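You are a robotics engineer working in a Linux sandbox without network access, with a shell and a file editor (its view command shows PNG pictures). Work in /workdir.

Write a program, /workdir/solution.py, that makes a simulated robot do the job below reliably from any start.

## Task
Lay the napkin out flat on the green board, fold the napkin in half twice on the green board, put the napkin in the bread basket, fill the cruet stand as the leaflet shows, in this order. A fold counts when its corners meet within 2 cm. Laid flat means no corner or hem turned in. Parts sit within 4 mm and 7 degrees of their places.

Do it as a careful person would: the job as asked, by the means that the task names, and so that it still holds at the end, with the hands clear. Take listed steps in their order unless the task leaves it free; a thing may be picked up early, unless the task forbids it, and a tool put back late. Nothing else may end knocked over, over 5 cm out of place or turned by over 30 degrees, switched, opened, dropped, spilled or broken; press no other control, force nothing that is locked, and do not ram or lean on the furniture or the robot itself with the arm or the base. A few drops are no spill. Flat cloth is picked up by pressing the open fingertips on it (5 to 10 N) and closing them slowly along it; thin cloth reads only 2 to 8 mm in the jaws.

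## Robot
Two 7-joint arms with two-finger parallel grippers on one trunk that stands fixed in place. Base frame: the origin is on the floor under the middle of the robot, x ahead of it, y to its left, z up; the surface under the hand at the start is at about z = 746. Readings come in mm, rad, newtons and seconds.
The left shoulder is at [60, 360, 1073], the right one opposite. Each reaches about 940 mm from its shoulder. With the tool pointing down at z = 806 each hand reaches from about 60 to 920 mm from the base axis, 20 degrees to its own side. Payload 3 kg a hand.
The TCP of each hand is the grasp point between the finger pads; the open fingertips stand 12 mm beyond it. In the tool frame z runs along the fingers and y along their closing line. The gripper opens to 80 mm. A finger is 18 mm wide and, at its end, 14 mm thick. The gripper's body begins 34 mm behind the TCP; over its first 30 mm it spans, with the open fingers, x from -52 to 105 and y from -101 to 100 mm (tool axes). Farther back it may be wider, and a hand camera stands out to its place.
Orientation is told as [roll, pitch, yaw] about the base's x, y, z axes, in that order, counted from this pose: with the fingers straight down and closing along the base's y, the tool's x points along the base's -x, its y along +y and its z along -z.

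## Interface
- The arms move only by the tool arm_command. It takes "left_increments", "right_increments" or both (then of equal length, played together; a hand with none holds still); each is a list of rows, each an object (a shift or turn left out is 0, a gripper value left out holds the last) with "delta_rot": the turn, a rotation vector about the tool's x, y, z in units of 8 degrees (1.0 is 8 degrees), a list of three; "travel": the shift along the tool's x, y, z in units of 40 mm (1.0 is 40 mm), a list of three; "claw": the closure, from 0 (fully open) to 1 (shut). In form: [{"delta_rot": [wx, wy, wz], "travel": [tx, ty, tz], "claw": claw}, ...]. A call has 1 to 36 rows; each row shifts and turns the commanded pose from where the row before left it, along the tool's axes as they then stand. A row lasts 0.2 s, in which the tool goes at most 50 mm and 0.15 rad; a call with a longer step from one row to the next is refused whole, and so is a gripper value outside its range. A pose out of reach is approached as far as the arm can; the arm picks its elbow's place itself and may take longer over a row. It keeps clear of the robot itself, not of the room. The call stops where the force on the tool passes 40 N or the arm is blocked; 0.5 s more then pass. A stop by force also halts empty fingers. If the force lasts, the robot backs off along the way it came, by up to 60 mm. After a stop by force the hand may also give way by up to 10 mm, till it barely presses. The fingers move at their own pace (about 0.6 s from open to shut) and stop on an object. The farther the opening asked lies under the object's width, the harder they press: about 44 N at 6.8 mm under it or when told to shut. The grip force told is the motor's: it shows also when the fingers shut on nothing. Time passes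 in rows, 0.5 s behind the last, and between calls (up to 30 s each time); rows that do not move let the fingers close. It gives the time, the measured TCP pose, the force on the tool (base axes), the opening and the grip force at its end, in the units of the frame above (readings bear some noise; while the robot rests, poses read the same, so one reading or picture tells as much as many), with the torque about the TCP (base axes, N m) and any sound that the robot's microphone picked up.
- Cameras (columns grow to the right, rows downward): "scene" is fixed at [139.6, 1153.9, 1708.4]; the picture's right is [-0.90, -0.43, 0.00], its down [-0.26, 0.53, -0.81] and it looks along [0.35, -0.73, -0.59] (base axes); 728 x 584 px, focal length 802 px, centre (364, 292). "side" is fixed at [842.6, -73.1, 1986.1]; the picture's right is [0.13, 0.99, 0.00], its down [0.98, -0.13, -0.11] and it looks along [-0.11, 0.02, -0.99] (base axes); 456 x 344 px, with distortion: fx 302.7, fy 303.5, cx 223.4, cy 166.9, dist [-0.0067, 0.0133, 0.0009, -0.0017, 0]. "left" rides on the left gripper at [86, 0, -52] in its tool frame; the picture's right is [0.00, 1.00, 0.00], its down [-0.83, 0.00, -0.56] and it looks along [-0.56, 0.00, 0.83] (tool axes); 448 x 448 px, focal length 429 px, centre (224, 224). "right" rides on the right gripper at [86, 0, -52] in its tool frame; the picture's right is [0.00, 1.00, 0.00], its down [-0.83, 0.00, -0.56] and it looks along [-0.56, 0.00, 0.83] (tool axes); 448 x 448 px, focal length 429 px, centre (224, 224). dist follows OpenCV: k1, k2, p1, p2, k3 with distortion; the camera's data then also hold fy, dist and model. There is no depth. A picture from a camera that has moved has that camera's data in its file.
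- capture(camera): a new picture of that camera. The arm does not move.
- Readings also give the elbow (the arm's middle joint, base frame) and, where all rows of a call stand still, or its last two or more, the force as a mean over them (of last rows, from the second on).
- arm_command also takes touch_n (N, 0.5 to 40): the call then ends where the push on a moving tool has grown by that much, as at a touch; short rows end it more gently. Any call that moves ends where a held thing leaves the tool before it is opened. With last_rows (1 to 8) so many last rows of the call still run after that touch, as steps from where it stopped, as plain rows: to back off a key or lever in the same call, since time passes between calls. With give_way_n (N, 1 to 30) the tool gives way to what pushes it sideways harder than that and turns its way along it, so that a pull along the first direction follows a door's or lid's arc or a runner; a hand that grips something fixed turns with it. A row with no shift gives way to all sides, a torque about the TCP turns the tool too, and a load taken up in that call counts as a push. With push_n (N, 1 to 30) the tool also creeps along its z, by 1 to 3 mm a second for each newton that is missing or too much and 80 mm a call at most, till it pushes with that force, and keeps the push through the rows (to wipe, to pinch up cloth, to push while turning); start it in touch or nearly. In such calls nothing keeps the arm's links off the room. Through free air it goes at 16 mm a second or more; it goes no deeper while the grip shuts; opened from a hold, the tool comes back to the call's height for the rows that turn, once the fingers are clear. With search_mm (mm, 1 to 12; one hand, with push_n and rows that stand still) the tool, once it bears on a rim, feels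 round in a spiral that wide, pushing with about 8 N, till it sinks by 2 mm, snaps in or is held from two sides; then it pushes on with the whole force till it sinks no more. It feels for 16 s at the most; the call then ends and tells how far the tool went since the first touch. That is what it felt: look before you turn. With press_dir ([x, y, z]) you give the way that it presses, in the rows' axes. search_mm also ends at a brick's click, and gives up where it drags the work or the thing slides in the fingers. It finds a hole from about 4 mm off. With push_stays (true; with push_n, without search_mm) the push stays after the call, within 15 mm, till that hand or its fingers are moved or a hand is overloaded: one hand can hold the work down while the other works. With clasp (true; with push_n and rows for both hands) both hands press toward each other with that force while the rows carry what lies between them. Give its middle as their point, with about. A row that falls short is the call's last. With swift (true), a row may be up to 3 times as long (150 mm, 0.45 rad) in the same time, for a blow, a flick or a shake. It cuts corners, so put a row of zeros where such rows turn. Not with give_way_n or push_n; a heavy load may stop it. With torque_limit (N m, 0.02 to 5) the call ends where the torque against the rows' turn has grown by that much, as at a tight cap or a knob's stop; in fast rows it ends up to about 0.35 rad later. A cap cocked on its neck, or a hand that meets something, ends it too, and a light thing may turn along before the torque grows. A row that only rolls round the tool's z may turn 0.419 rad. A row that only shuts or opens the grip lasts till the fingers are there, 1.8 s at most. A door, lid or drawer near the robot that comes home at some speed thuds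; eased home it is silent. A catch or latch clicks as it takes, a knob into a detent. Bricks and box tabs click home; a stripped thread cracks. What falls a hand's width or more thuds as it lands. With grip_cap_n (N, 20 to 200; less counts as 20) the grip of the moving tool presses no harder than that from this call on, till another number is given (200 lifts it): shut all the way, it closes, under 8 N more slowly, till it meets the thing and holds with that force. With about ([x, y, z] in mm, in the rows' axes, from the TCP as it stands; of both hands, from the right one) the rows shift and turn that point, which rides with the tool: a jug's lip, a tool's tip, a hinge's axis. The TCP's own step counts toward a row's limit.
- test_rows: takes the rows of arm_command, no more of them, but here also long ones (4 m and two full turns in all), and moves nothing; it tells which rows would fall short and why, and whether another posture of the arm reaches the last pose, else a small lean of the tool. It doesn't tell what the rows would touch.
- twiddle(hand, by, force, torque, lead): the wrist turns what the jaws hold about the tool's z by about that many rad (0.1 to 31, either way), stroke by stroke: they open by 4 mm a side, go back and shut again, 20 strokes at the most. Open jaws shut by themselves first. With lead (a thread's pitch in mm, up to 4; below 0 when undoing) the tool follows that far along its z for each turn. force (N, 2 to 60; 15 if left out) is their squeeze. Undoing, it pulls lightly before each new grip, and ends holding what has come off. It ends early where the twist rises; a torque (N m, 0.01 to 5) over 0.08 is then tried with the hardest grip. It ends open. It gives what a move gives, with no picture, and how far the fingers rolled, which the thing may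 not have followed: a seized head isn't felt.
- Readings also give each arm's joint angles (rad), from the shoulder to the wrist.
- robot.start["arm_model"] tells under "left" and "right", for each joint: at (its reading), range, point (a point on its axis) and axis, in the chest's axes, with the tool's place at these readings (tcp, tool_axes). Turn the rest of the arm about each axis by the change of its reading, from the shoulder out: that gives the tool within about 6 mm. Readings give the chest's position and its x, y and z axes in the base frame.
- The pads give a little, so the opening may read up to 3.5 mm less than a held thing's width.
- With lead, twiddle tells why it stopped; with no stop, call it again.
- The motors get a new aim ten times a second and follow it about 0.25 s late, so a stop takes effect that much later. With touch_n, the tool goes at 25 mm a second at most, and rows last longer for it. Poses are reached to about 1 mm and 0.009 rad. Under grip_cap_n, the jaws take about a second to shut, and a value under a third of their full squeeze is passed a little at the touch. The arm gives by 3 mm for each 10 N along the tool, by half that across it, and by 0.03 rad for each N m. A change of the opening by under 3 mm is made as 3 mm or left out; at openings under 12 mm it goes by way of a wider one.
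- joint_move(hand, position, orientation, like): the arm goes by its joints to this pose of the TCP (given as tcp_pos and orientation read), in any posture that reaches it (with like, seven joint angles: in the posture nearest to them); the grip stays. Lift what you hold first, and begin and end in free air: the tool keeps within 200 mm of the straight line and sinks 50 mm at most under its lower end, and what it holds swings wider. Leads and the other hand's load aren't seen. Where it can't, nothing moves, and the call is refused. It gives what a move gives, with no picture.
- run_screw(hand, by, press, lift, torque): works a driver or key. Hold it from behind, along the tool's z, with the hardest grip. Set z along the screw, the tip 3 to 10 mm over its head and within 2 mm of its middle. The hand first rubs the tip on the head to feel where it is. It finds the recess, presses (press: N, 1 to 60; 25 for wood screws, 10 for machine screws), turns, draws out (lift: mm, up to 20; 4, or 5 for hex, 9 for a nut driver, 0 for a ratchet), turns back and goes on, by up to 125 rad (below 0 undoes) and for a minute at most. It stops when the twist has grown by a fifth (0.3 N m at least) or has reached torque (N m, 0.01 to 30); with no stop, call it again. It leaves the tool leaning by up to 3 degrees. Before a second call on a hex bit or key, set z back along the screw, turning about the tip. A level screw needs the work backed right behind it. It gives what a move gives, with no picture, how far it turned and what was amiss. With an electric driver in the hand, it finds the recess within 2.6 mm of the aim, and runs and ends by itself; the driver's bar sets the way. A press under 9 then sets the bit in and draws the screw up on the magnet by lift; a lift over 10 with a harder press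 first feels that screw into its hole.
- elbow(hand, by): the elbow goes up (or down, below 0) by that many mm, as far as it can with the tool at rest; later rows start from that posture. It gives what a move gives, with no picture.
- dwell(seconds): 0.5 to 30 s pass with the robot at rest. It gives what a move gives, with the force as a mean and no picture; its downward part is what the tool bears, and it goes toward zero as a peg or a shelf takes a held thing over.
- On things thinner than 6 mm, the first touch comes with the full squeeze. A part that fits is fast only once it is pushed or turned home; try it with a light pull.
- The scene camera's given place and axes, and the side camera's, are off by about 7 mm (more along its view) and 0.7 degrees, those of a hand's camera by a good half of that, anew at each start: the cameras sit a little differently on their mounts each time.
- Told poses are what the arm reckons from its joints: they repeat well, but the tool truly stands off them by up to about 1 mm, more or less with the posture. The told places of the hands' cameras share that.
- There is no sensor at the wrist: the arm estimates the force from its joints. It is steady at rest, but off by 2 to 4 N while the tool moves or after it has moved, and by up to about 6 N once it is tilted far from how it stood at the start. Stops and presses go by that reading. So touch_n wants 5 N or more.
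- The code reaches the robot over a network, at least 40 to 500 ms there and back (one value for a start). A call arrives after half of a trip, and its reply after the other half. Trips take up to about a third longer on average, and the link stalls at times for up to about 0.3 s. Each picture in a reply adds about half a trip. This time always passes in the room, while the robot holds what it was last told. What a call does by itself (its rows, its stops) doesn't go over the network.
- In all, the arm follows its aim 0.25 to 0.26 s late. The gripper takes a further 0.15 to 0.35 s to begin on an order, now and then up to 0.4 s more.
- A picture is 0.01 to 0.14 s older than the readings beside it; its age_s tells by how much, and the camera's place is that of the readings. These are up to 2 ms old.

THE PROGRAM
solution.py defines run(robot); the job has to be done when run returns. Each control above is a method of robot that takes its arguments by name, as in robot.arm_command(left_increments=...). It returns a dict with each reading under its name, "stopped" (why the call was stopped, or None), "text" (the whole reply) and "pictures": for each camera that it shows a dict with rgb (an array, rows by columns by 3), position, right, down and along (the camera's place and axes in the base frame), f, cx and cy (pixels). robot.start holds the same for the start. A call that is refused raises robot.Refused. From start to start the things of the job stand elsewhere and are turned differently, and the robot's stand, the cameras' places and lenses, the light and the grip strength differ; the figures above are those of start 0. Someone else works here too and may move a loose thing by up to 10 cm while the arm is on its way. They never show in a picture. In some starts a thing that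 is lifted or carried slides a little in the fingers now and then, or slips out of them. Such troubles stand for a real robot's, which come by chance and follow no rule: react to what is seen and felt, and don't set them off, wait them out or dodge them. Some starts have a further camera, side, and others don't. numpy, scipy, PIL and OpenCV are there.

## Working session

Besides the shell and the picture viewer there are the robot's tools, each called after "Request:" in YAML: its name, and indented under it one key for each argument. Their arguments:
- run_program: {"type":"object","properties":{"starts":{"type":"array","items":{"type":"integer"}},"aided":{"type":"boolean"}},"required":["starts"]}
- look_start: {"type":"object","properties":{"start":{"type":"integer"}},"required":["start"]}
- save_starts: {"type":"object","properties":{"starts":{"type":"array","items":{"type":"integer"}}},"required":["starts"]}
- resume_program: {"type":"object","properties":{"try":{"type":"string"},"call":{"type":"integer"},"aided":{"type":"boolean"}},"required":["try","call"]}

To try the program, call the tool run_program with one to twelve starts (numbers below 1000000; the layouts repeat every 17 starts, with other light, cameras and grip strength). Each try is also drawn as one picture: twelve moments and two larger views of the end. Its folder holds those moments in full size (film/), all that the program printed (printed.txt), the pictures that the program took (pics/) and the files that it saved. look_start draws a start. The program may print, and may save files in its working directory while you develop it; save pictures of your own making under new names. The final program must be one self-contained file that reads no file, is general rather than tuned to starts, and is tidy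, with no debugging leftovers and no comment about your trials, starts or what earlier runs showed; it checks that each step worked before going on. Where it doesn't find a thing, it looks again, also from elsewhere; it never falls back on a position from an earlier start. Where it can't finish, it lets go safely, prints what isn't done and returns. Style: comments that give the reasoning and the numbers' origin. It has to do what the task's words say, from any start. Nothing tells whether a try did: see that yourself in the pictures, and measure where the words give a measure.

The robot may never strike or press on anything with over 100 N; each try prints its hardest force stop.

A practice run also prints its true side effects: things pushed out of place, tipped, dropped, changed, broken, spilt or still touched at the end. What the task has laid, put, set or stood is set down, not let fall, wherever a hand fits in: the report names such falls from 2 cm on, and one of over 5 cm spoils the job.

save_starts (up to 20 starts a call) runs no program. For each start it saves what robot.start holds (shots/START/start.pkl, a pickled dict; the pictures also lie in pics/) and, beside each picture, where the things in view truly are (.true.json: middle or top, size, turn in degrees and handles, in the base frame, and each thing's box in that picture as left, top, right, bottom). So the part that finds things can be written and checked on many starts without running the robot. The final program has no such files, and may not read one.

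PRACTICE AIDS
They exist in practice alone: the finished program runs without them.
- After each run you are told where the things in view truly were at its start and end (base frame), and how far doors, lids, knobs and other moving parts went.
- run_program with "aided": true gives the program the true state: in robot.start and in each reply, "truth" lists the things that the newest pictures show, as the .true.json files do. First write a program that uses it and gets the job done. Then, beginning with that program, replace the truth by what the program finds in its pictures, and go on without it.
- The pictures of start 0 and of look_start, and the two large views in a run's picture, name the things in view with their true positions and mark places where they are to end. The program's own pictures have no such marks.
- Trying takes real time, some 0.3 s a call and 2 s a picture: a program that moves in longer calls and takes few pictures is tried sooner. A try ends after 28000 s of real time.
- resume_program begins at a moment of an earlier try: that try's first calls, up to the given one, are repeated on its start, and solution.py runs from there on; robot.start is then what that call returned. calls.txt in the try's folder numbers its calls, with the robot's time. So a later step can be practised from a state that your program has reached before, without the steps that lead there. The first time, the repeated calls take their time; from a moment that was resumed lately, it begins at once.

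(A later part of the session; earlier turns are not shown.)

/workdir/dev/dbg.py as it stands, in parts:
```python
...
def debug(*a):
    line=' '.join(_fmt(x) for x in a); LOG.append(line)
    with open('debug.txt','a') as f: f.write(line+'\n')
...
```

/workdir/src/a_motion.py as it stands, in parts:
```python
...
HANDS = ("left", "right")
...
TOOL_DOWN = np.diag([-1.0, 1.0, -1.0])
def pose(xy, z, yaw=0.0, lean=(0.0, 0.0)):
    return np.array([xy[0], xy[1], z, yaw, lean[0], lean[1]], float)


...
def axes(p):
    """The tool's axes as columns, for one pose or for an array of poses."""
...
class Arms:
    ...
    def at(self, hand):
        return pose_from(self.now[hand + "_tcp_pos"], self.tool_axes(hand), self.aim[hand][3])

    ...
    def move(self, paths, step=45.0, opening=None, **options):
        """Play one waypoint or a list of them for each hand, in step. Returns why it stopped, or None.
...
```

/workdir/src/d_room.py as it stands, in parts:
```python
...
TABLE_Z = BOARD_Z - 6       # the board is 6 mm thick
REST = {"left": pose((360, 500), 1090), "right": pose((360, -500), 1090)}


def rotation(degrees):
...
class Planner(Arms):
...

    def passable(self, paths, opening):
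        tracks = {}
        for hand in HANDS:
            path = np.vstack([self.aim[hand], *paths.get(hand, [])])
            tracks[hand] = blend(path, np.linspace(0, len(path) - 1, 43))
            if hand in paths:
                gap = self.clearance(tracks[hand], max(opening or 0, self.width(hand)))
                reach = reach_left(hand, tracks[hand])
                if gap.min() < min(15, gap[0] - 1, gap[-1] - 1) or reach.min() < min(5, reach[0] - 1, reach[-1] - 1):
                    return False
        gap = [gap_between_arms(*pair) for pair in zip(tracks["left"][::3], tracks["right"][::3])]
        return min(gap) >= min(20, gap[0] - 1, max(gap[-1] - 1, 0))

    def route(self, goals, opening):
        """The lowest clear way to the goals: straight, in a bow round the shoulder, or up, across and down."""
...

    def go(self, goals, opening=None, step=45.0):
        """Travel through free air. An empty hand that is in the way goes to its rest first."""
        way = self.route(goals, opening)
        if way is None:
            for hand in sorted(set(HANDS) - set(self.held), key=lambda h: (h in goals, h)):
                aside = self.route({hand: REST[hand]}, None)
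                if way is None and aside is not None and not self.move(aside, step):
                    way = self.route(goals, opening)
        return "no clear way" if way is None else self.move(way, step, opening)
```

```bash
cd /workdir && cat dev/y_e.py dev/y22.py dev/y23.py dev/y24.py; cat dev/y_common.py; grep -n "def iron" -A28 dev/y_pair.py
```

```text
def by_tip(xy,z,yaw,n,tilt,op,side=0):
    p=pose((0,0),0,yaw,n*tilt+heading(yaw)*side); R=axes(p); y=R[:,1]*np.sign(R[:2,1]@n)
    p[:3]=np.r_[xy,z]+y*op/2-R[:,2]*12
    return p
def slide(A,P,c0,c1,turn,op=0):
    """P: hand->pose pressing; rigid move of centre c0 to c1 with a turn"""
    print(A.go({h:raised(p,40) for h,p in P.items()},op) or '',end=''); A.move({h:raised(p,4) for h,p in P.items()},step=20); A.grip(list(P),[op]*7,push_n=8,give_way_n=1,grip_cap_n=20)
    W={h:[pose(c0+(c1-c0)*k+rotation(turn*k)@(A.aim[h][:2]-c0),A.aim[h][2],A.aim[h][3]+turn*k,A.aim[h][4:]) for k in np.linspace(0,1,7)[1:]] for h in P}
    s=A.move(W,step=12,push_n=8); print('slide',s or '',[A.at(h).round().tolist() for h in P]); A.move({h:raised(A.aim[h],40) for h in P},step=20)
def edge_grasp(A,look,Y,yaws,edge,tilt=40,op=70,deep=30,gap=3,b=0):
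    H=list(Y); n=heading(b)
    f=lambda h,dx,z,op=op,t=tilt:by_tip((edge-gap+dx,Y[h]),740+z,yaws[h]+b,n,t,op)
    print(A.go({h:f(h,-45,30) for h in H},op) or '',end=''); print(A.move({h:[f(h,-40,-deep),f(h,0,-deep)] for h in H},step=12) or '',end=''); look('under')
    A.move({h:f(h,0,6) for h in H},step=6); look('lift')
    A.move({h:f(h,0,6,0) for h in H},step=4,opening=[op,0]); A.grip(H,[0]*4); print('w',[A.width(h) for h in H]); look('closed')
def fold_over(A,look,E,T,yaws,tail,end_tilt=-10,hz=14):
    H=list(E); n={h:unit(T[h]-E[h]) for h in H}; far={h:norm(T[h]-E[h]) for h in H}
    f=lambda h,d,z,op,tilt:by_tip(E[h]+n[h]*d,746+z,yaws[h]+bearing(n[h]),n[h],tilt,op)
    def g(h,a,r,t=0):
        R=far[h]/2-tail[h]-6
        return f(h,far[h]/2+6-math.cos(math.radians(a))*R*r,10+math.sin(math.radians(a))*R*r,0,t)
    print(A.move({h:[g(h,15,1,35),g(h,35,.97,30),g(h,60,.95,20),g(h,85,.93,10),g(h,110,.88,0),g(h,135,.86,end_tilt/2),g(h,155,.9,end_tilt)] for h in H},step=18) or '',end=''); look('near')
    A.move({h:[f(h,far[h]-tail[h]-1,hz,0,end_tilt)] for h in H},step=8); look('down')
    A.move({h:f(h,far[h]-tail[h]-1,hz,50,end_tilt*.5) for h in H},step=5,opening=[0,50]); A.grip(H,[50]*2); look('open')
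    A.move({h:raised(A.aim[h],50) for h in H},step=20); look('free')
def edge_grasp(A,look,Y,yaws,edge):
    H=list(Y); n=heading(0)
    f=lambda h,dx,z,t,op=79:by_tip((edge+dx,Y[h]),740+z,yaws[h],n,t,op)
    print(A.go({h:f(h,-28,30,21) for h in H},79) or '',end=''); print(A.move({h:[f(h,-28,-19,21),f(h,-7,-19,21)] for h in H},step=10) or '',end=''); look('under')
    A.move({h:[f(h,-3,-9,29),f(h,-3,-2,34),f(h,-3,6,35)] for h in H},step=5); look('lift')
    A.move({h:f(h,-3,6,35,0) for h in H},step=4,opening=[79,0]); A.grip(H,[0]*4); print('w',[A.width(h) for h in H]); look('closed')
def run(robot):
    robot=Logged(robot,0); A,B=setup(robot); C=Cloth(A,B)
    S=lambda tag:nap(robot.capture(camera='scene'),tag)
    def look(tag): S(tag); [robot.capture(camera=h) for h in HANDS if tag in ('under','lift','closed')]
    A.obstacles=A.obstacles[1:]+[Block(B.world((0,628)),0,(600,400),885)]
    K=S('start')[:,:2]; yaws={'left':-90,'right':90}; edge=400.; over=17
    c=(K[0]+K[1])/2; b=bearing(K[0]-K[1])-90
    slide(A,{h:pose(c+rotation(b)@(90,k*115),760,yaws[h]+b) for h,k in zip(HANDS,(1,-1))},c,np.array([edge-over,B.centre[1]]),-b,op=0)
    K=S('dragged')[:,:2]
    K[:2,0]=edge-over
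    E={h:K[0]+(K[1]-K[0])*k for h,k in (('left',.1),('right',.9))}; T={h:K[3]+(K[2]-K[3])*k for h,k in (('left',.1),('right',.9))}
    edge_grasp(A,look,{h:E[h][1] for h in E},yaws,edge); fold_over(A,look,E,T,yaws,{h:over-4 for h in E})
    overview(A,robot,B)
def run(robot):
    robot=Logged(robot,0); A,B=setup(robot); C=Cloth(A,B)
    S=lambda tag:nap(robot.capture(camera='scene'),tag)
    def look(tag): S(tag); [robot.capture(camera='right') for _ in (0,) if tag in ('under','lift','closed','down')]
    A.obstacles=A.obstacles[1:]+[Block(B.world((0,628)),0,(600,400),885)]
    K=S('start')[:,:2]; edge=400.; over=20; h='right'
    b=bearing(K[2]-K[3]); side=heading(b-90)*42
    t=K[2]+side; e=K[3]+side-heading(b)*1
    edge_grasp(A,look,{h:e[1]},{h:90},edge,b=b); fold_over(A,look,{h:e},{h:t},{h:90},{h:edge-4-e[0]})
    overview(A,robot,B); sideview(A,robot,t+(-30,50),0+20,d=240,slant=55)
def run(robot):
    robot=Logged(robot,0); A,B=setup(robot); C=Cloth(A,B)
    def S(tag): return nap(robot.capture(camera='scene'),tag)
    def look(tag): S(tag); [robot.capture(camera='right') for _ in (0,) if tag in ('lift','closed','down')]
    basket=A.obstacles[2]; A.obstacles=A.obstacles[1:]+[Block(B.world((0,628)),0,(600,400),885)]
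    r=robot.capture(camera='scene'); K=nap(r)[:,:2]; c=np.array([631.,-3.]); edge=400.; over=30; h='right'
    tip=K.mean(0); D=norm(tip-c); turn=180-bearing(tip-c); y=B.centre[1]-60
    slide(A,{h:pose(c,760,180-turn)},c,np.array([edge-over+D,y]),turn,op=80)
    K=S('dragged')[:,:2]; overview(A,robot,B)
    edge_grasp(A,look,{h:K[:,1].mean()},{h:90},edge)
    L=2*D-over+4; f=lambda x,z,t:by_tip((x,y),z,90,heading(0),t,0)
    print(A.move({h:[f(edge+5,790,35),f(edge+50,880,25),f(edge+110,746+L+55,15)]},step=20)); S('hang')
    b=min((basket.yaw+45+90*k for k in range(4)),key=lambda a:abs(wrap(a-bearing(basket.centre-SHOULDER[h][:2])))); b=wrap(b); n=heading(b); print(b)
    g=lambda s,z,t,op=0:by_tip(basket.centre+n*s,745+z,90+b,n,t,op)
    print(A.move({h:g(D-35,L+55,35)},step=25)); S('over'); robot.capture(camera=h)
    print(A.move({h:[g(D-35,L-5,35),g(D-60,L-30,35)]},step=15)); S('touch'); robot.capture(camera=h)
    print(A.move({h:[g(D-L*.55,L*.62,30),g(D-L*.85,L*.27,18)]},step=15)); S('half'); robot.capture(camera=h)
    print(A.move({h:[g(D-L+3,16,10)]},step=10)); look('down')
    A.move({h:g(D-L-10,16,8,34)},step=4,opening=[0,34]); A.grip([h],[34]*3); S('open')
    A.move({h:raised(A.aim[h],70)},step=15); S('free')
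    A.go({h:camera_pose([*basket.centre,745],380,0,15)},80); robot.capture(camera=h)
def setup(robot):
    A=Planner(robot)
    r=robot.capture(camera='scene')
    t=truth(r,'green board') or truth(robot.start,'green board')
    B=Block((t.get('top') or t['centre'])[:2],0,(205,210),746)
    k=truth(r,'bread basket')
    A.obstacles=[Block(B.world((0,612)),0,(600,400),885),Leaflet(B)]
    if k: A.obstacles.append(Block((k.get('top') or k['centre'])[:2],k['yaw'],(123,123),782))
    return A,B
def pinch_options(A,hand,xy,closing,op,spread=(0,10,-10,20,-20,30,-30,45,-45),z0=746):
    ps=[];cost=[]
    for d in spread:
        for k in (-360,-180,0,180):
            yaw=wrap(closing+d-90)+k
            for lean in (0,8,-8,16,-16,24,-24,32,-32):
                ps.append(pose(xy,z0+13,yaw,heading(yaw)*lean)); cost.append(abs(d)+1.5*abs(lean))
    ps=np.array(ps);cost=np.array(cost)
    ok=reach_left(hand,ps)>8
    ps,cost=ps[ok],cost[ok]
    ok=A.clearance(ps,op)>6
    ps,cost=ps[ok],cost[ok]
    return ps[np.argsort(cost)]
def back(p,d): 
    q=p.copy(); q[:3]-=axes(p)[:,2]*d; return q
def pinch(A,ps,op,push=7,n=8):
    s=A.go({h:back(p,45) for h,p in ps.items()},opening=op)
    if s: print('go',s); raise SystemExit
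    A.move({h:back(p,3) for h,p in ps.items()},step=20)
    A.grip(list(ps),[op]*2+list(np.linspace(op,0,n+1))[1:]+[0,0],push_n=push,grip_cap_n=20)
    print('pinch',[(h,p.round().tolist(),A.width(h),A.at(h)[2].round(1)) for h,p in ps.items()])
def overview(A,robot,B,tag='',d=500):
    s=A.go({'left':REST['left'],'right':camera_pose([B.centre[0]-15,B.centre[1],746],d,180)},opening=80)
    if s: print('overview',s)
    r=robot.capture(camera='right'); print('t=%.0f'%A.now['time'],end='')
    return nap(r,tag)
def sideview(A,robot,xy,yaw,tag='',d=330,slant=50,hand='right'):
    s=A.go({hand:camera_pose([xy[0],xy[1],750],d,yaw,slant)},opening=80)
    if s: print('side',s)
    return robot.capture(camera=hand)
def close_rows(A,h,w,op,n,share):
    """share: how much of op/2 the tool travels along w while closing"""
    t=axes(A.aim[h]).T@np.r_[w,0]*(share*op/2/n/40)
    rows=[{'claw':1-op/80}]*2+[{'claw':1-x/80,'travel':t.tolist()} for x in np.linspace(op,0,n+1)[1:]]+[{'claw':1}]*2
    return rows
22:def iron(A,C,h,tip,out,z=746,gap=2,force=10,yaws=None):
23-    best=None
24-    for yaw in yaws or [wrap(bearing(out),180)+k for k in (-180,0,180)]:
25-        L=C.holds(h,tip-out*22,z+13.5+gap,yaw,opening=0)
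26-        if L and (best is None or L[0][0]<best[0]): best=L[0]
27-    q=best[1]; s=q.copy(); s[:2]=tip-out*75
28-    print('iron',q.round(),A.go({h:raised(s,40)},opening=0))
29-    A.move({h:[s,q]},step=12); A.grip([h],[0]*4,push_n=force); A.move({h:raised(A.aim[h],50)},step=25)
30-def fold(A,C,robot,K,moves,prefer,height=85,endlean=25,z=766):
31-    """moves: hand->(corner, partner along moving hem, target corner, target's partner)"""
32-    P={};Q={}
33-    for h,(i,j,k,l) in moves.items():
34-        e1,e2=unit(K[j]-K[i]),unit(K[k]-K[i]); f1,f2=unit(K[l]-K[k]),-e2
35-        best=None
36-        for p in C.pinches(h,corner_spots(K[i],e1,e2,prefer[h]))[:8]:
37-            closed=p.pose[:2]+p.inward*22; ab=np.linalg.solve(np.column_stack([e1,e2]),closed-K[i])
38-            L=C.holds(h,K[k]+ab[0]*f1+ab[1]*f2,z,p.pose[3],-e2*endlean)
39-            if L and (best is None or L[0][0]+p.cost<best[0]): best=(L[0][0]+p.cost,p,L[0][1])
40-        P[h],Q[h]=best[1:]; print(h,best[0],P[h].pose.round(),Q[h].round())
41-    ok=C.take(P); print(ok,[A.width(h) for h in HANDS])
42-    if not ok: raise SystemExit
43-    W={}
44-    for h in P:
45-        s=A.aim[h]; W[h]=[]
46-        for t,up in ((.03,.3),(.15,.65),(.35,.95),(.55,1),(.8,.75),(.95,.35),(1,0)):
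47-            W[h].append(raised(s+(Q[h]-s)*t,up*height))
48-    print(A.passable(W,0),A.move(W,step=20))
49-    return P,Q
50-def carry(A,goal,rise):
```

```bash
cd /workdir && cat src/j_cruet.py
```

```text
# ----------------------------------------------------------------------------- filling the cruet stand

HOVER_Z = TABLE_Z + 180     # open fingertips clear the bottles' spouts by over 20 mm
JAW_ROOM = 9.0              # on each side of a part, coming down; half of it going up from the stand
# A hole leaves under 1 mm of play and the aim is good to 1.5 mm or so: places to try, nearest first.
HOLE_SEARCH = [np.zeros(2)] + [heading(a) * r for r, n in ((1.7, 60), (3.3, 30)) for a in range(0, 360, n)]


def best_grip(planner, poses, opening, obstacles):
    """Of some poses for the left hand, the cost and the one with most room that can also go straight up."""
    spare = np.minimum(reach_left("left", poses), reach_left("left", raised(poses, 60)))
    poses, spare = poses[spare > 8], spare[spare > 8]
    if len(poses):
        near = [o for o in obstacles if o.distance(poses[0, :3]) < 330]
        gap = np.min([planner.clearance(raised(poses, dz), opening, near) for dz in (0, 14, 32)], 0)
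        cost = 160 / np.maximum(gap, 0.1) + 300 / spare + np.linalg.norm(poses[:, 4:], axis=1) / 4 + np.abs(poses[:, 3] + 45) / 60
        if gap[np.argmin(cost)] > 2.5:
            return cost.min(), poses[np.argmin(cost)]
    return math.inf, None


def round_about(xy, z, lean):
    """The poses at a point that lean only about the closing line, so that the pads stay upright."""
    return np.array([pose(xy, z, yaw, heading(yaw) * lean) for yaw in range(-200, 130, 6)])


class Cruets:
    """Fills the stand with the left hand, bottles first, as the leaflet's steps go."""

    def __init__(self, worker):
        self.worker = worker
        self.stand = self.leaflet = None
        self.standing = {}      # the places of the parts that stand on the table
        self.lying = {}         # the blocks of those that have fallen over
        self.seated = []

    def solids(self, without=None):
        upright = [(part, xy, self.worker.surface(xy)) for part, xy in self.standing.items() if part is not without]
        upright += [(part, self.stand.world(part.hole), FLOOR_Z) for part in self.seated]
        handle = Post(self.stand.world((0, 4)), 7, TABLE_Z + 114)
        return ([self.stand, handle, self.leaflet] + [post for part, *place in upright for post in part.posts(*place)] +
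                [block for part, block in self.lying.items() if part is not without])

    def above_all(self):
        """The empty hand travels higher than any part, since parts may have been moved."""
        worker, board = self.worker, self.worker.board
        worker.obstacles = [Block(board.centre, board.yaw, (600, 900), TABLE_Z + 150), self.leaflet or Leaflet(board)]

    def room_at(self, points):
        """How far points are from where no loose part can be: the stand, the leaflet, before the table."""
        before = self.worker.board.local(points)[..., 0] + self.worker.board.half[0] + 45
        return np.min([self.stand.distance(points), self.leaflet.distance(points) + 10, before], 0)

    def survey(self):
        """Find stand, leaflet and parts from above; look from more places while something is missing."""
        worker, board = self.worker, self.worker.board
        self.above_all()
        wanted = [part for part in PARTS if part not in self.seated]
        centre, views, known = board.world((0, 310)), [], self.standing
        for places in ([(-90, 290, -175, 0), (130, 300, -175, 0), (130, 490, -175, 0), (-90, 490, -175, 0)],
                       [(-120, 90, -175, 0), (90, 70, -175, 0), (40, 200, -60, 20), (60, 560, -110, 15), (0, 400, 0, 25)]):
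            for *local, yaw, slant in places:
                with contextlib.suppress(GiveUp):
                    views.append(worker.look("left", on_level(board.world(local), TABLE_Z), 480, yaw, slant))
            self.leaflet, score = find_leaflet(views, board), 0
            if self.seated:
                _, score = find_stand([self.stand_view(copy.copy(v)) for v in views], self.stand.centre, 95, [self.stand.yaw], 1, 1.5)
            if score < 0.7:
                self.stand, score = find_stand(views, centre, 440, range(0, 360, 3))
            self.lying = {part: block for part in wanted if (block := self.search_lying(part, views, centre, 1))}
            self.standing = find_parts([part for part in wanted if part not in self.lying], views, centre, 400,
                                       lambda p: np.min([self.room_at(p)] + [b.distance(p) for b in self.lying.values()], 0))
            debug("survey", score, self.stand.centre, self.stand.yaw, {p.name[:4]: s for p, s in self.standing.items()},
                  {p.name[:4]: (s.centre, s.yaw) for p, s in self.lying.items()})
            if score > 0.7 and len(self.standing) + len(self.lying) == len(wanted):
                break
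        if score < 0.55:
            raise GiveUp("the cruet stand is not to be seen")
        shakers = [self.standing.pop(part) for part in (SALT, PEPPER) if part in self.standing]
        for xy in shakers:
            self.standing.setdefault(self.which_shaker(xy, known), xy)
        for part in set(wanted) - set(self.standing) - set(self.lying):
            if block := self.search_lying(part, views, centre, 4):
                self.lying[part] = block

    def search_lying(self, part, views, centre, tries):
        """Go over the likeliest places where the part may lie on its side, and make sure from close above."""
        empty = []
        for _ in range(tries):
            guess, score = find_lying(part, views, centre, 460, 3,
                                      room_at=lambda p: np.min([self.room_at(p)] + [e.distance(p) for e in empty], 0))
            if score < 0.2:
                break
            with contextlib.suppress(GiveUp):
                view = self.worker.look("left", on_level(guess.centre, TABLE_Z + 20), 320, -170)
                block, score = find_lying(part, [view], guess.centre, 100, 1, self.worker.surface(guess.centre))
                debug("lying?", part.name, score)
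                if score > 0.65:
                    return block
            empty.append(Post(guess.centre, 30, TABLE_Z + 100))
        return None

    def which_shaker(self, xy, known):
        """In its own shadow salt looks nearly as dark as pepper, so a shaker is seen from two sides."""
        for part in (SALT, PEPPER):
            if part in known and norm(known[part] - xy) < 10:
                return part
        light = max(side_brightness(SALT, xy, self.worker.look("left", on_level(xy, TABLE_Z + 30), 330, yaw, 25)) for yaw in (-70, 10))
        debug("shaker", light)
        return SALT if light > 0.75 else PEPPER

    def stand_view(self, view):
        """The view without what the seated parts, the stand's handle and a held part cover."""
        for part in self.seated:
            view.hide(part.hull(self.stand.world(part.hole), FLOOR_Z))
        view.hide([np.r_[self.stand.world((0, 4)) + heading(a) * radius, z] for a in range(0, 360, 45)
                   for z, radius in ((PLATE_Z, 3), (TABLE_Z + 113, 7))])
        if len(self.worker.load):
            view.hide(hand_points(self.worker.at("left"), self.worker.load))
        return view

    def stands_in_hole(self, part):
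        """Seen aslant, a cap lies well beside its ring in the picture, so an empty hole is not taken for it."""
        self.above_all()
        hole = self.stand.world(part.hole)
        for yaw in (self.worker.aim["left"][3], -120, 0):
            view = self.worker.look("left", on_level(hole, FLOOR_Z + part.height), 260, yaw, 24)
            xy, edges, _, _ = part_evidence(part, [view], hole, 30, 2, FLOOR_Z, sunk=True)
            spot, score = peak(xy, edges * (np.linalg.norm(xy - hole, axis=-1) < 5))
            debug("  in", part.name, score, spot - hole)
            if score > 0.42:
                return True
        return False

    def plan(self, part):
        """The poses that take the part and that seat it: the same lean for both keeps it upright."""
        solids, xy, (height, radius) = self.solids(part), self.standing[part], part.grip
        options = [(best_grip(self.worker, round_about(xy, self.worker.surface(xy) + height, lean), 2 * (radius + JAW_ROOM), solids),
                    best_grip(self.worker, round_about(self.stand.world(part.hole), FLOOR_Z + height, lean), 2 * radius + JAW_ROOM, solids))
                   for lean in range(-48, 49, 6)]
        (_, take), (_, seat) = min(options, key=lambda pair: pair[0][0] + pair[1][0])
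        if take is None or seat is None:
            raise GiveUp(f"the hand has no room round the {part.name}")
        return take, seat

    def close_on(self, p, radius, fast_to):
        """Come down from the hover with open jaws, feeling for the last stretch, and grip."""
        worker, opening = self.worker, 2 * (radius + JAW_ROOM)
        stopped = (worker.move({"left": [raised(p, HOVER_Z - p[2]), raised(p, fast_to)]}, 20, opening) or
                   worker.move({"left": p}, 4, touch_n=12))
        if not stopped:
            worker.grip(["left"], np.r_[np.linspace(opening, 2 * radius, 4), 0, 0], grip_cap_n=200)
        debug("grip", stopped, worker.width("left"), worker.at("left") - p)
        return not stopped and self.holds(radius)

    def holds(self, radius):
        return -6 < self.worker.width("left") - 2 * radius < 3

    def take(self, part, p):
        """Look once more from just above, then grip the part. False if it is no longer there."""
        worker = self.worker
        self.above_all()
        if worker.go({"left": raised(p, HOVER_Z - p[2])}, 2 * (part.grip[1] + JAW_ROOM)):
            return False
        xy, edges, colour, _ = part_evidence(part, [worker.picture("left")], p[:2], 30, 2, p[2] - part.grip[0])
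        spot, score = peak(xy, edges * (colour > 0.2))
        debug("hover", part.name, score, spot - p[:2])
        if score < 0.42 or norm(spot - p[:2]) > 10:
            return False
        p[:2] = spot
        return self.close_on(p, part.grip[1], part.height - part.grip[0] + 16)

    def carry(self, goal, radius, rise):
        """Lift what is held and bring it to a pose; False if it is lost on the way."""
        worker = self.worker
        stopped = worker.move({"left": raised(worker.aim["left"], rise)}, 15)
        stopped = stopped or not self.holds(radius) or worker.go({"left": goal}, step=30)
        debug("carry", stopped, worker.width("left"), worker.at("left"))
        return not stopped and self.holds(radius)

    def lower(self, p, start):
        """Down until the held part touches; slowly, since a stop comes 0.25 s late. Returns the height left."""
        worker = self.worker
        over = np.r_[p[:2], worker.aim["left"][2], p[3:]]
        if not worker.move({"left": [over, raised(p, start)]}, 15):
            worker.move({"left": raised(p, -8)}, 2, touch_n=6)
        return worker.at("left")[2] - p[2]

    def seat(self, part, p):
        """Carry the held part over its hole and let it down. False if it was lost or did not go in."""
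        worker = self.worker
        # From 125 mm up the camera sees the hole beyond the part's foot.
        if not self.carry(raised(p, 125), part.grip[1], 45):
            return False
        stand, score = find_stand([self.stand_view(worker.picture("left"))], self.stand.centre, 100, [self.stand.yaw], 2, 1.5)
        debug("stand", score, stand.centre - self.stand.centre)
        if score < 0.5 or norm(stand.centre - self.stand.centre) > 6:
            return False
        start = 42
        for offset in HOLE_SEARCH:
            p[:2] = stand.world(part.hole) + offset
            # The upper plate is 19 mm over the floor. A foot that rubs in the hole goes on if the hand yields.
            first = self.lower(p, start)
            if first > 3:
                worker.grip(["left"], [0] * 10, push_n=8, give_way_n=2, press_dir=(-axes(p)[2]).tolist())
            height = worker.at("left")[2] - p[2]
            debug("down", first, worker.at("left") - p, worker.force("left"))
            if height < 10 or not self.holds(part.grip[1]):
                return self.holds(part.grip[1])
            start = height + 7
            worker.move({"left": raised(worker.aim["left"], start + p[2] - worker.aim["left"][2])}, 10)
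        return False

    def let_go(self, radius):
        worker = self.worker
        worker.grip(["left"], [2 * radius + JAW_ROOM] * 4)
        worker.load = np.zeros((0, 3))
        worker.move({"left": raised(worker.aim["left"], max(HOVER_Z - worker.aim["left"][2], 0))}, 20)

    def move_in(self, part):
        """One try with a standing part. If it does not go in, it is set down again where it stood."""
        worker, radius = self.worker, part.grip[1]
        take, seat = self.plan(part)
        done = False
        if self.take(part, take):
            worker.obstacles = self.solids(part)
            worker.load = (part.hull(take[:2], take[2] - part.grip[0]) - take[:3]) @ axes(take)
            done = self.seat(part, seat)
            if not done and self.holds(radius) and self.carry(raised(take, 50), radius, 30):
                self.lower(take, 25)
        self.let_go(radius)
        return done

    def stand_up(self, part):
        """Set a fallen part on its foot on the free board; if the hand has no room for that, first lay it there.

        Held by the cap with the tool leaning 52 degrees toward the cap's end, a quarter turn stands it up."""
        worker, block, solids = self.worker, self.lying[part], self.solids(part)
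        places = [worker.board.world((u, v)) for u in (-60, 40, -140) for v in (40, -60, 110)]
        xy = max(places, key=lambda place: min(min(o.distance(on_level(place, BOARD_Z + 10)) for o in solids), 130))
        z, (height, radius) = max(block.top - part.radius, block.top - 2 * part.radius + 16.5), part.grip
        yaws = wrap(block.yaw) + np.array([-360, 0])
        poses = np.array([pose(block.world((height - 4 - part.height / 2, 0)), z, yaw, heading(yaw) * -52) for yaw in yaws])
        _, take = best_grip(worker, poses, 2 * (radius + JAW_ROOM), solids)
        _, put = best_grip(worker, round_about(xy, BOARD_Z + height - 4, 38), 2 * radius + JAW_ROOM, solids)
        upright = take is not None and put is not None
        if not upright:
            radius, middle = part.radius, block.world((-0.12 * part.height, 0))
            poses = np.array([pose(middle, z, yaw, heading(yaw) * lean) for yaw in np.r_[yaws, yaws + 180] for lean in range(-30, 31, 10)])
            _, take = best_grip(worker, poses, 2 * (radius + JAW_ROOM), solids)
            if take is None:
                raise GiveUp(f"the hand has no room round the fallen {part.name}")
            turn = wrap(take[3] - 100 - block.yaw + 45) - 45 - take[3]
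            put = pose(xy, z + BOARD_Z - worker.surface(middle), take[3] + turn, rotation(turn) @ take[4:])
        debug("stand up", part.name, upright, take, put)
        self.above_all()
        if not worker.go({"left": raised(take, HOVER_Z - take[2])}, 2 * (radius + JAW_ROOM)) and self.close_on(take, radius, 45):
            worker.obstacles = solids
            worker.load = (on_level(np.vstack([block.corners(), block.centre]), block.top - 2 * part.radius) - take[:3]) @ axes(take)
            if self.carry(raised(put, 30), radius, 40):
                debug("put", self.lower(put, 18))
                if upright:
                    del self.lying[part]
                    self.standing[part] = xy
            elif self.holds(radius) and self.carry(raised(take, 40), radius, 5):
                self.lower(take, 20)
        self.let_go(radius)

    def fill(self):
        self.survey()
        for part in PARTS:
            for _ in range(14):
                if part in self.lying:
                    self.stand_up(part)
                if part not in self.lying and (part not in self.standing or self.move_in(part)) and self.stands_in_hole(part):
                    self.standing.pop(part, None)
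                    self.seated.append(part)
                    break
                self.survey()
            else:
                raise GiveUp(f"the {part.name} is not in the cruet stand")
```

```bash
cd /workdir && ls runs | tail -20; grep -v "!!\|snap" runs/068_start7/debug.txt | cut -c1-210 | head -50; head -c 1200 runs/068_start7/calls.txt
```

```text
062_start44
063_start20
063_start40
063_start42
063_start47
064_start47
065_start0
065_start8
066_start0
066_start10
066_start13
066_start8
067_start10
068_start10
068_start16
068_start2
068_start4
068_start7
068_start8
069_start2
basket [913 -363] 28.2 [124 124]
t 11.4 area 0.32 [] [[0.79 0] [0.66 0] [0.45 None] [0.42 None]] [221 220] [56 52]
take {right:[[667 -509] 0.79 [640 -483 754 46 0.00 0.00] 0.00]}
play None [right] {right:[624 -468 773 46 0.32 0.33]}
t 32 area 0.33 [] [[0.73 0] [0.61 0] [0.50 None] [0.42 None]] [227 212] [71 58]
take {right:[[667 -498] 0.73 [640 -473 754 48 0.00 0.00] 0.00]}
play None [right] {right:[623 -457 773 47 -1.27 0.24]}
t 52 area 0.33 [] [[0.71 0] [0.58 None] [0.58 None] [0.46 None]] [229 210] [75 56]
take {right:[[479 -347] 0.58 [516 -351 754 -96 -0.00 -0.00] 2.10]}
trail right [595 -400 776 0.00 0.00 0.00] True
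t 88 area 0.26 [right] [[0.52 None] [0.47 None] [0.45 None] [0.37 None]] [143 284] [66 48]
take stopped the left hand fell short by 369 mm {left:[536 -108 760 -119 -0.00 -0.00]}
t 97 area 0.22 [right] [[0.56 None] [0.51 None] [0.46 None] [0.38 None]] [143 244] [66 49]
take {left:[[503 -91] 0.56 [541 -102 760 -87 0.00 -0.00] 2.40]}
swing True {right:[820 -207 764 45 0.00 0.00] left:[820 95 764 -195 11.0 0.00]}
play stopped in row 16 (right hand): the force on the tool change [] {left:[697 146 1077 -195 -0.28 0.07] right:[695 -226 1075 45 -0.08 0.24]}
span 372 [[0.40 -5.0 0.30] [-1.70 3.2 1.20]] [2.40 2.10]
lay True {right:[545 -267 764 -0.00 0.00 0.00] left:[545 95 764 -150 0.00 0.00]}
t 135 area 0.39 [left] [[0.88 0] [0.53 None] [0.43 None]] [222 333] [131 100]
take {right:[[739 -69] 0.88 [702 -71 760 93 -0.00 0.00] 0.00]}
play None [right] {right:[680 -72 779 92 -1.18 -0.45]}
t 151 area 0.39 [left] [[0.72 0] [0.54 None] [0.41 None]] [214 340] [125 96]
take {right:[[728 -67] 0.72 [691 -70 760 95 -0.00 0.00] 2.10]}
swing True {left:[820 95 764 -195 11.0 0.00] right:[820 -156 764 45 0.00 0.00]}
play stopped in row 7 (right hand): the force on the tool changed [] {left:[695 76 1076 -195 -0.05 -0.17] right:[694 -156 1076 45 0.28 0.12]}
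span 232 [[1.10 -1.50 -1.30] [-1.80 0.60 0.00]] [2.40 2.10]
lay True {left:[820 86 764 -195 11.0 0.00] right:[820 -136 764 45 11.0 0.00]}
t 194 area 0.83 [] [[0.83 0] [0.79 1] [0.50 None] [0.35 None]] [332 304] [23.3 27.5]
take {left:[[537 100] 0.50 [565 76 760 -131 -0.00 -0.00] 1.80] right:[[545 -192] 0.79 [569 -164 760 -40 0.00 -0.00] 2.10]}
swing True {left:[545 95 764 -135 0.00 0.00] right:[545 -156 764 -45 0.00 0.00]}
play stopped in row 16 (left hand): the force on the tool changed [] {left:[696 97 1076 -135 -0.36 0.04] right:[696 -178 1076 -45 -0.37 -0.20]}
span 275 [[0.20 -3.1 -1.70] [-0.80 1.10 0.10]] [1.80 2.10]
lay True {left:[545 95 764 -135 0.00 0.00] right:[545 -170 764 -45 0.00 0.00]}
t 241 area 0.99 [] [[0.84 0] [0.76 1]] [336 338] [13.5 4.0]
take {right:[[830 -186] 0.84 [803 -161 760 48 0.00 0.00] 1.80]}
trail right [595 -400 776 0.00 0.00 0.00] True
t 270 area 0.35 [right] [[0.80 2] [0.54 None] [0.50 None] [0.38 None]] [158 353] [61 36]
take {left:[[619 9.9] 0.80 [615 -27.0 760 -5.4 0.00 -0.00] 0.00]}
play None [left] {left:[614 -48 779 -5.6 0.39 -0.15]}
t 291 area 0.34 [right] [[0.62 2] [0.54 None] [0.53 None] [0.37 None]] [157 334] [54 33]
take {left:[[618 -5.3] 0.62 [612 -42 760 -8.3 0.00 -0.00] 2.10]}
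swing True {right:[545 -242 764 0.00 0.00 0.00] left:[545 95 764 0.00 0.00 0.00]}
play stopped in row 17 (left hand): the force on the tool changed [] {left:[696 164 1076 0.29 -0.29 -0.29] right:[695 -244 1076 0.00 -0.11 0.00]}
span 408 [[1.40 -6.0 -1.20] [-1.70 2.60 0.20]] [2.70 1.80]
lay True {right:[545 -303 764 0.00 0.00 0.00] left:[545 95 764 0.00 0.00 0.00]}
GIVEUP the napkin does not lie flat
1 0.1 s capture
2 1.5 s arm_command
3 7.3 s arm_command
4 7.3 s capture
5 8.2 s arm_command
6 11.4 s arm_command
7 11.4 s capture
8 18.4 s arm_command
9 19.7 s arm_command
10 22.1 s arm_command
11 25.1 s arm_command
12 26.2 s arm_command
13 27.0 s arm_command
14 32.0 s arm_command
15 32.1 s capture
16 38.0 s arm_command
17 39.4 s arm_command
18 41.8 s arm_command
19 44.7 s arm_command
20 45.9 s arm_command
21 46.6 s arm_command
22 51.7 s arm_command
23 51.8 s capture
24 60.7 s arm_command
25 61.8 s arm_command
26 63.2 s arm_command
27 65.6 s arm_command
28 69.0 s arm_command
29 70.2 s arm_command
30 71.0 s arm_command
31 78.8 s arm_command
32 82.5 s arm_command
33 88.3 s arm_command
34 88.4 s capture
35 90.5 s arm_command
36 91.7 s arm_command
37 93.0 s arm_command
38 93.7 s arm_command
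39 94.5 s arm_command
40 95.3 s arm_command
41 96.7 s arm_command
42 96.7 s capture
43 101.3 s arm_command
44 102.6 s arm_command
45 105.0 s arm_command
46 108.5 s arm_command
47 109.6 s arm_command
48 113.4 s arm_command
49 117.3 s arm_command
50 124.1 s arm_command
51 124.8 s arm_command
52 128.0 s arm_command
53 129.2 s arm_command
54 135.1 s arm_command
55 135.2 s capture
56 139.6 s arm_command
```

```bash
cd /workdir && python3 - <<'P'
import re
p='src/d_room.py'; s=open(p).read()
s=s.replace('''REST = {"left": pose((360, 500), 1090), "right": pose((360, -500), 1090)}
''','''REST = {"left": pose((360, 500), 1090), "right": pose((360, -500), 1090)}
ELBOW_UP = [0.0, 0.0, 0.0, 2.1, 0.0, 1.06, 0.0]     # joint angles of an arm that lies in one upright plane
''')
s=s.replace('''    def passable(self, paths, opening):
        tracks = {}
        for hand in HANDS:
            path = np.vstack([self.aim[hand], *paths.get(hand, [])])''','''    def passable(self, paths, opening, start=None):
        tracks = {}
        for hand in HANDS:
            path = np.vstack([(start or self.aim)[hand], *paths.get(hand, [])])''')
i=s.index('    def go(self, goals')
s=s[:i]+'''    def lift_elbow(self, hand):
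        """The elbow wanders aside as the tool turns, into the other arm's way. Joints 2 and 3 tell how far."""
        joints = self.now[hand + "_joint angles"]
        if abs(math.sin(joints[1]) * math.sin(joints[2])) > 0.17:
            self.now = self.robot.elbow(hand=hand, by=300)

    def wound_up(self, hand):
        """Passing the upright, the upper arm may wind round by half a turn and come near the ends of its joints."""
        empty = hand not in self.held and not len(self.load)
        return empty and abs(self.now[hand + "_joint angles"][2]) > 1.3

    def unwind(self, hand):
        """A move by the joints strays from its line, so it is made only high above everything."""
        for goal in (self.aim[hand], REST[hand]):
            if self.wound_up(hand) and goal[2] > 1080 and (way := self.route({hand: goal}, None)):
                self.move(way)
                if self.at(hand)[2] > 1060:
                    with contextlib.suppress(self.robot.Refused):
                        angles = Rotation.from_matrix(axes(goal) @ TOOL_DOWN).as_euler("xyz")
                        self.now = self.robot.joint_move(hand=hand, position=goal[:3].tolist(), orientation=angles.tolist(), like=ELBOW_UP)
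                        self.aim[hand] = goal.copy()
                    debug("unwind", hand, goal, self.now[hand + "_joint angles"], self.at(hand) - goal)

    def go(self, goals, opening=None, step=45.0):
        """Travel through free air. An empty hand that is in the way goes to its rest first."""
        for _ in range(2):
            for hand in goals:
                self.unwind(hand)
            way = self.route(goals, opening)
            for hand in sorted(set(HANDS) - set(self.held), key=lambda h: (h in goals, h)):
                if way is None and (aside := self.route({hand: REST[hand]}, None)) and not self.move(aside, step):
                    way = self.route(goals, opening)
            stopped = "no clear way" if way is None else self.move(way, step, opening)
            if not any(map(self.wound_up, goals)):
                break
        for hand in goals:
            self.lift_elbow(hand)
        return stopped
'''
open(p,'w').write(s)
P
sed -n '/def move/,/return None/p' src/a_motion.py | head -20
```

```text
    def move(self, paths, step=45.0, opening=None, **options):
        """Play one waypoint or a list of them for each hand, in step. Returns why it stopped, or None.

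        The opening is one value, or a list with one for the start and one for each waypoint."""
        paths = {h: np.vstack([self.aim[h], p]) for h, p in paths.items()}
        legs = np.array([np.diff(p, axis=0) for p in paths.values()])
        turn = np.abs(legs[..., 3]) + np.linalg.norm(legs[..., 4:], axis=-1)
        # A row may turn 8.6 degrees; slow moves turn more slowly too.
        cost = np.maximum(np.linalg.norm(legs[..., :3], axis=-1) / step, turn / min(8.0, 2 + step / 5)).max(0)
        if np.all(np.abs(legs[..., [0, 1, 2, 4, 5]]) < 1e-6) and step >= 45:
            cost = turn.max(0) / 22
        stations = np.r_[0, np.cumsum(np.maximum(cost, 1e-6))]
        times = np.linspace(0, stations[-1], math.ceil(stations[-1] - 1e-9) + 1)
        claws = [{}] * len(times) if opening is None else [
            {"claw": 1 - w / 80} for w in np.interp(times, stations, np.broadcast_to(opening, len(stations)))]
        tracks, rows = {}, {}
        for hand, path in paths.items():
            track = blend(path, np.interp(times, stations, np.arange(len(path))))
            frames = axes(track)
            back = frames[:-1].transpose(0, 2, 1)
```

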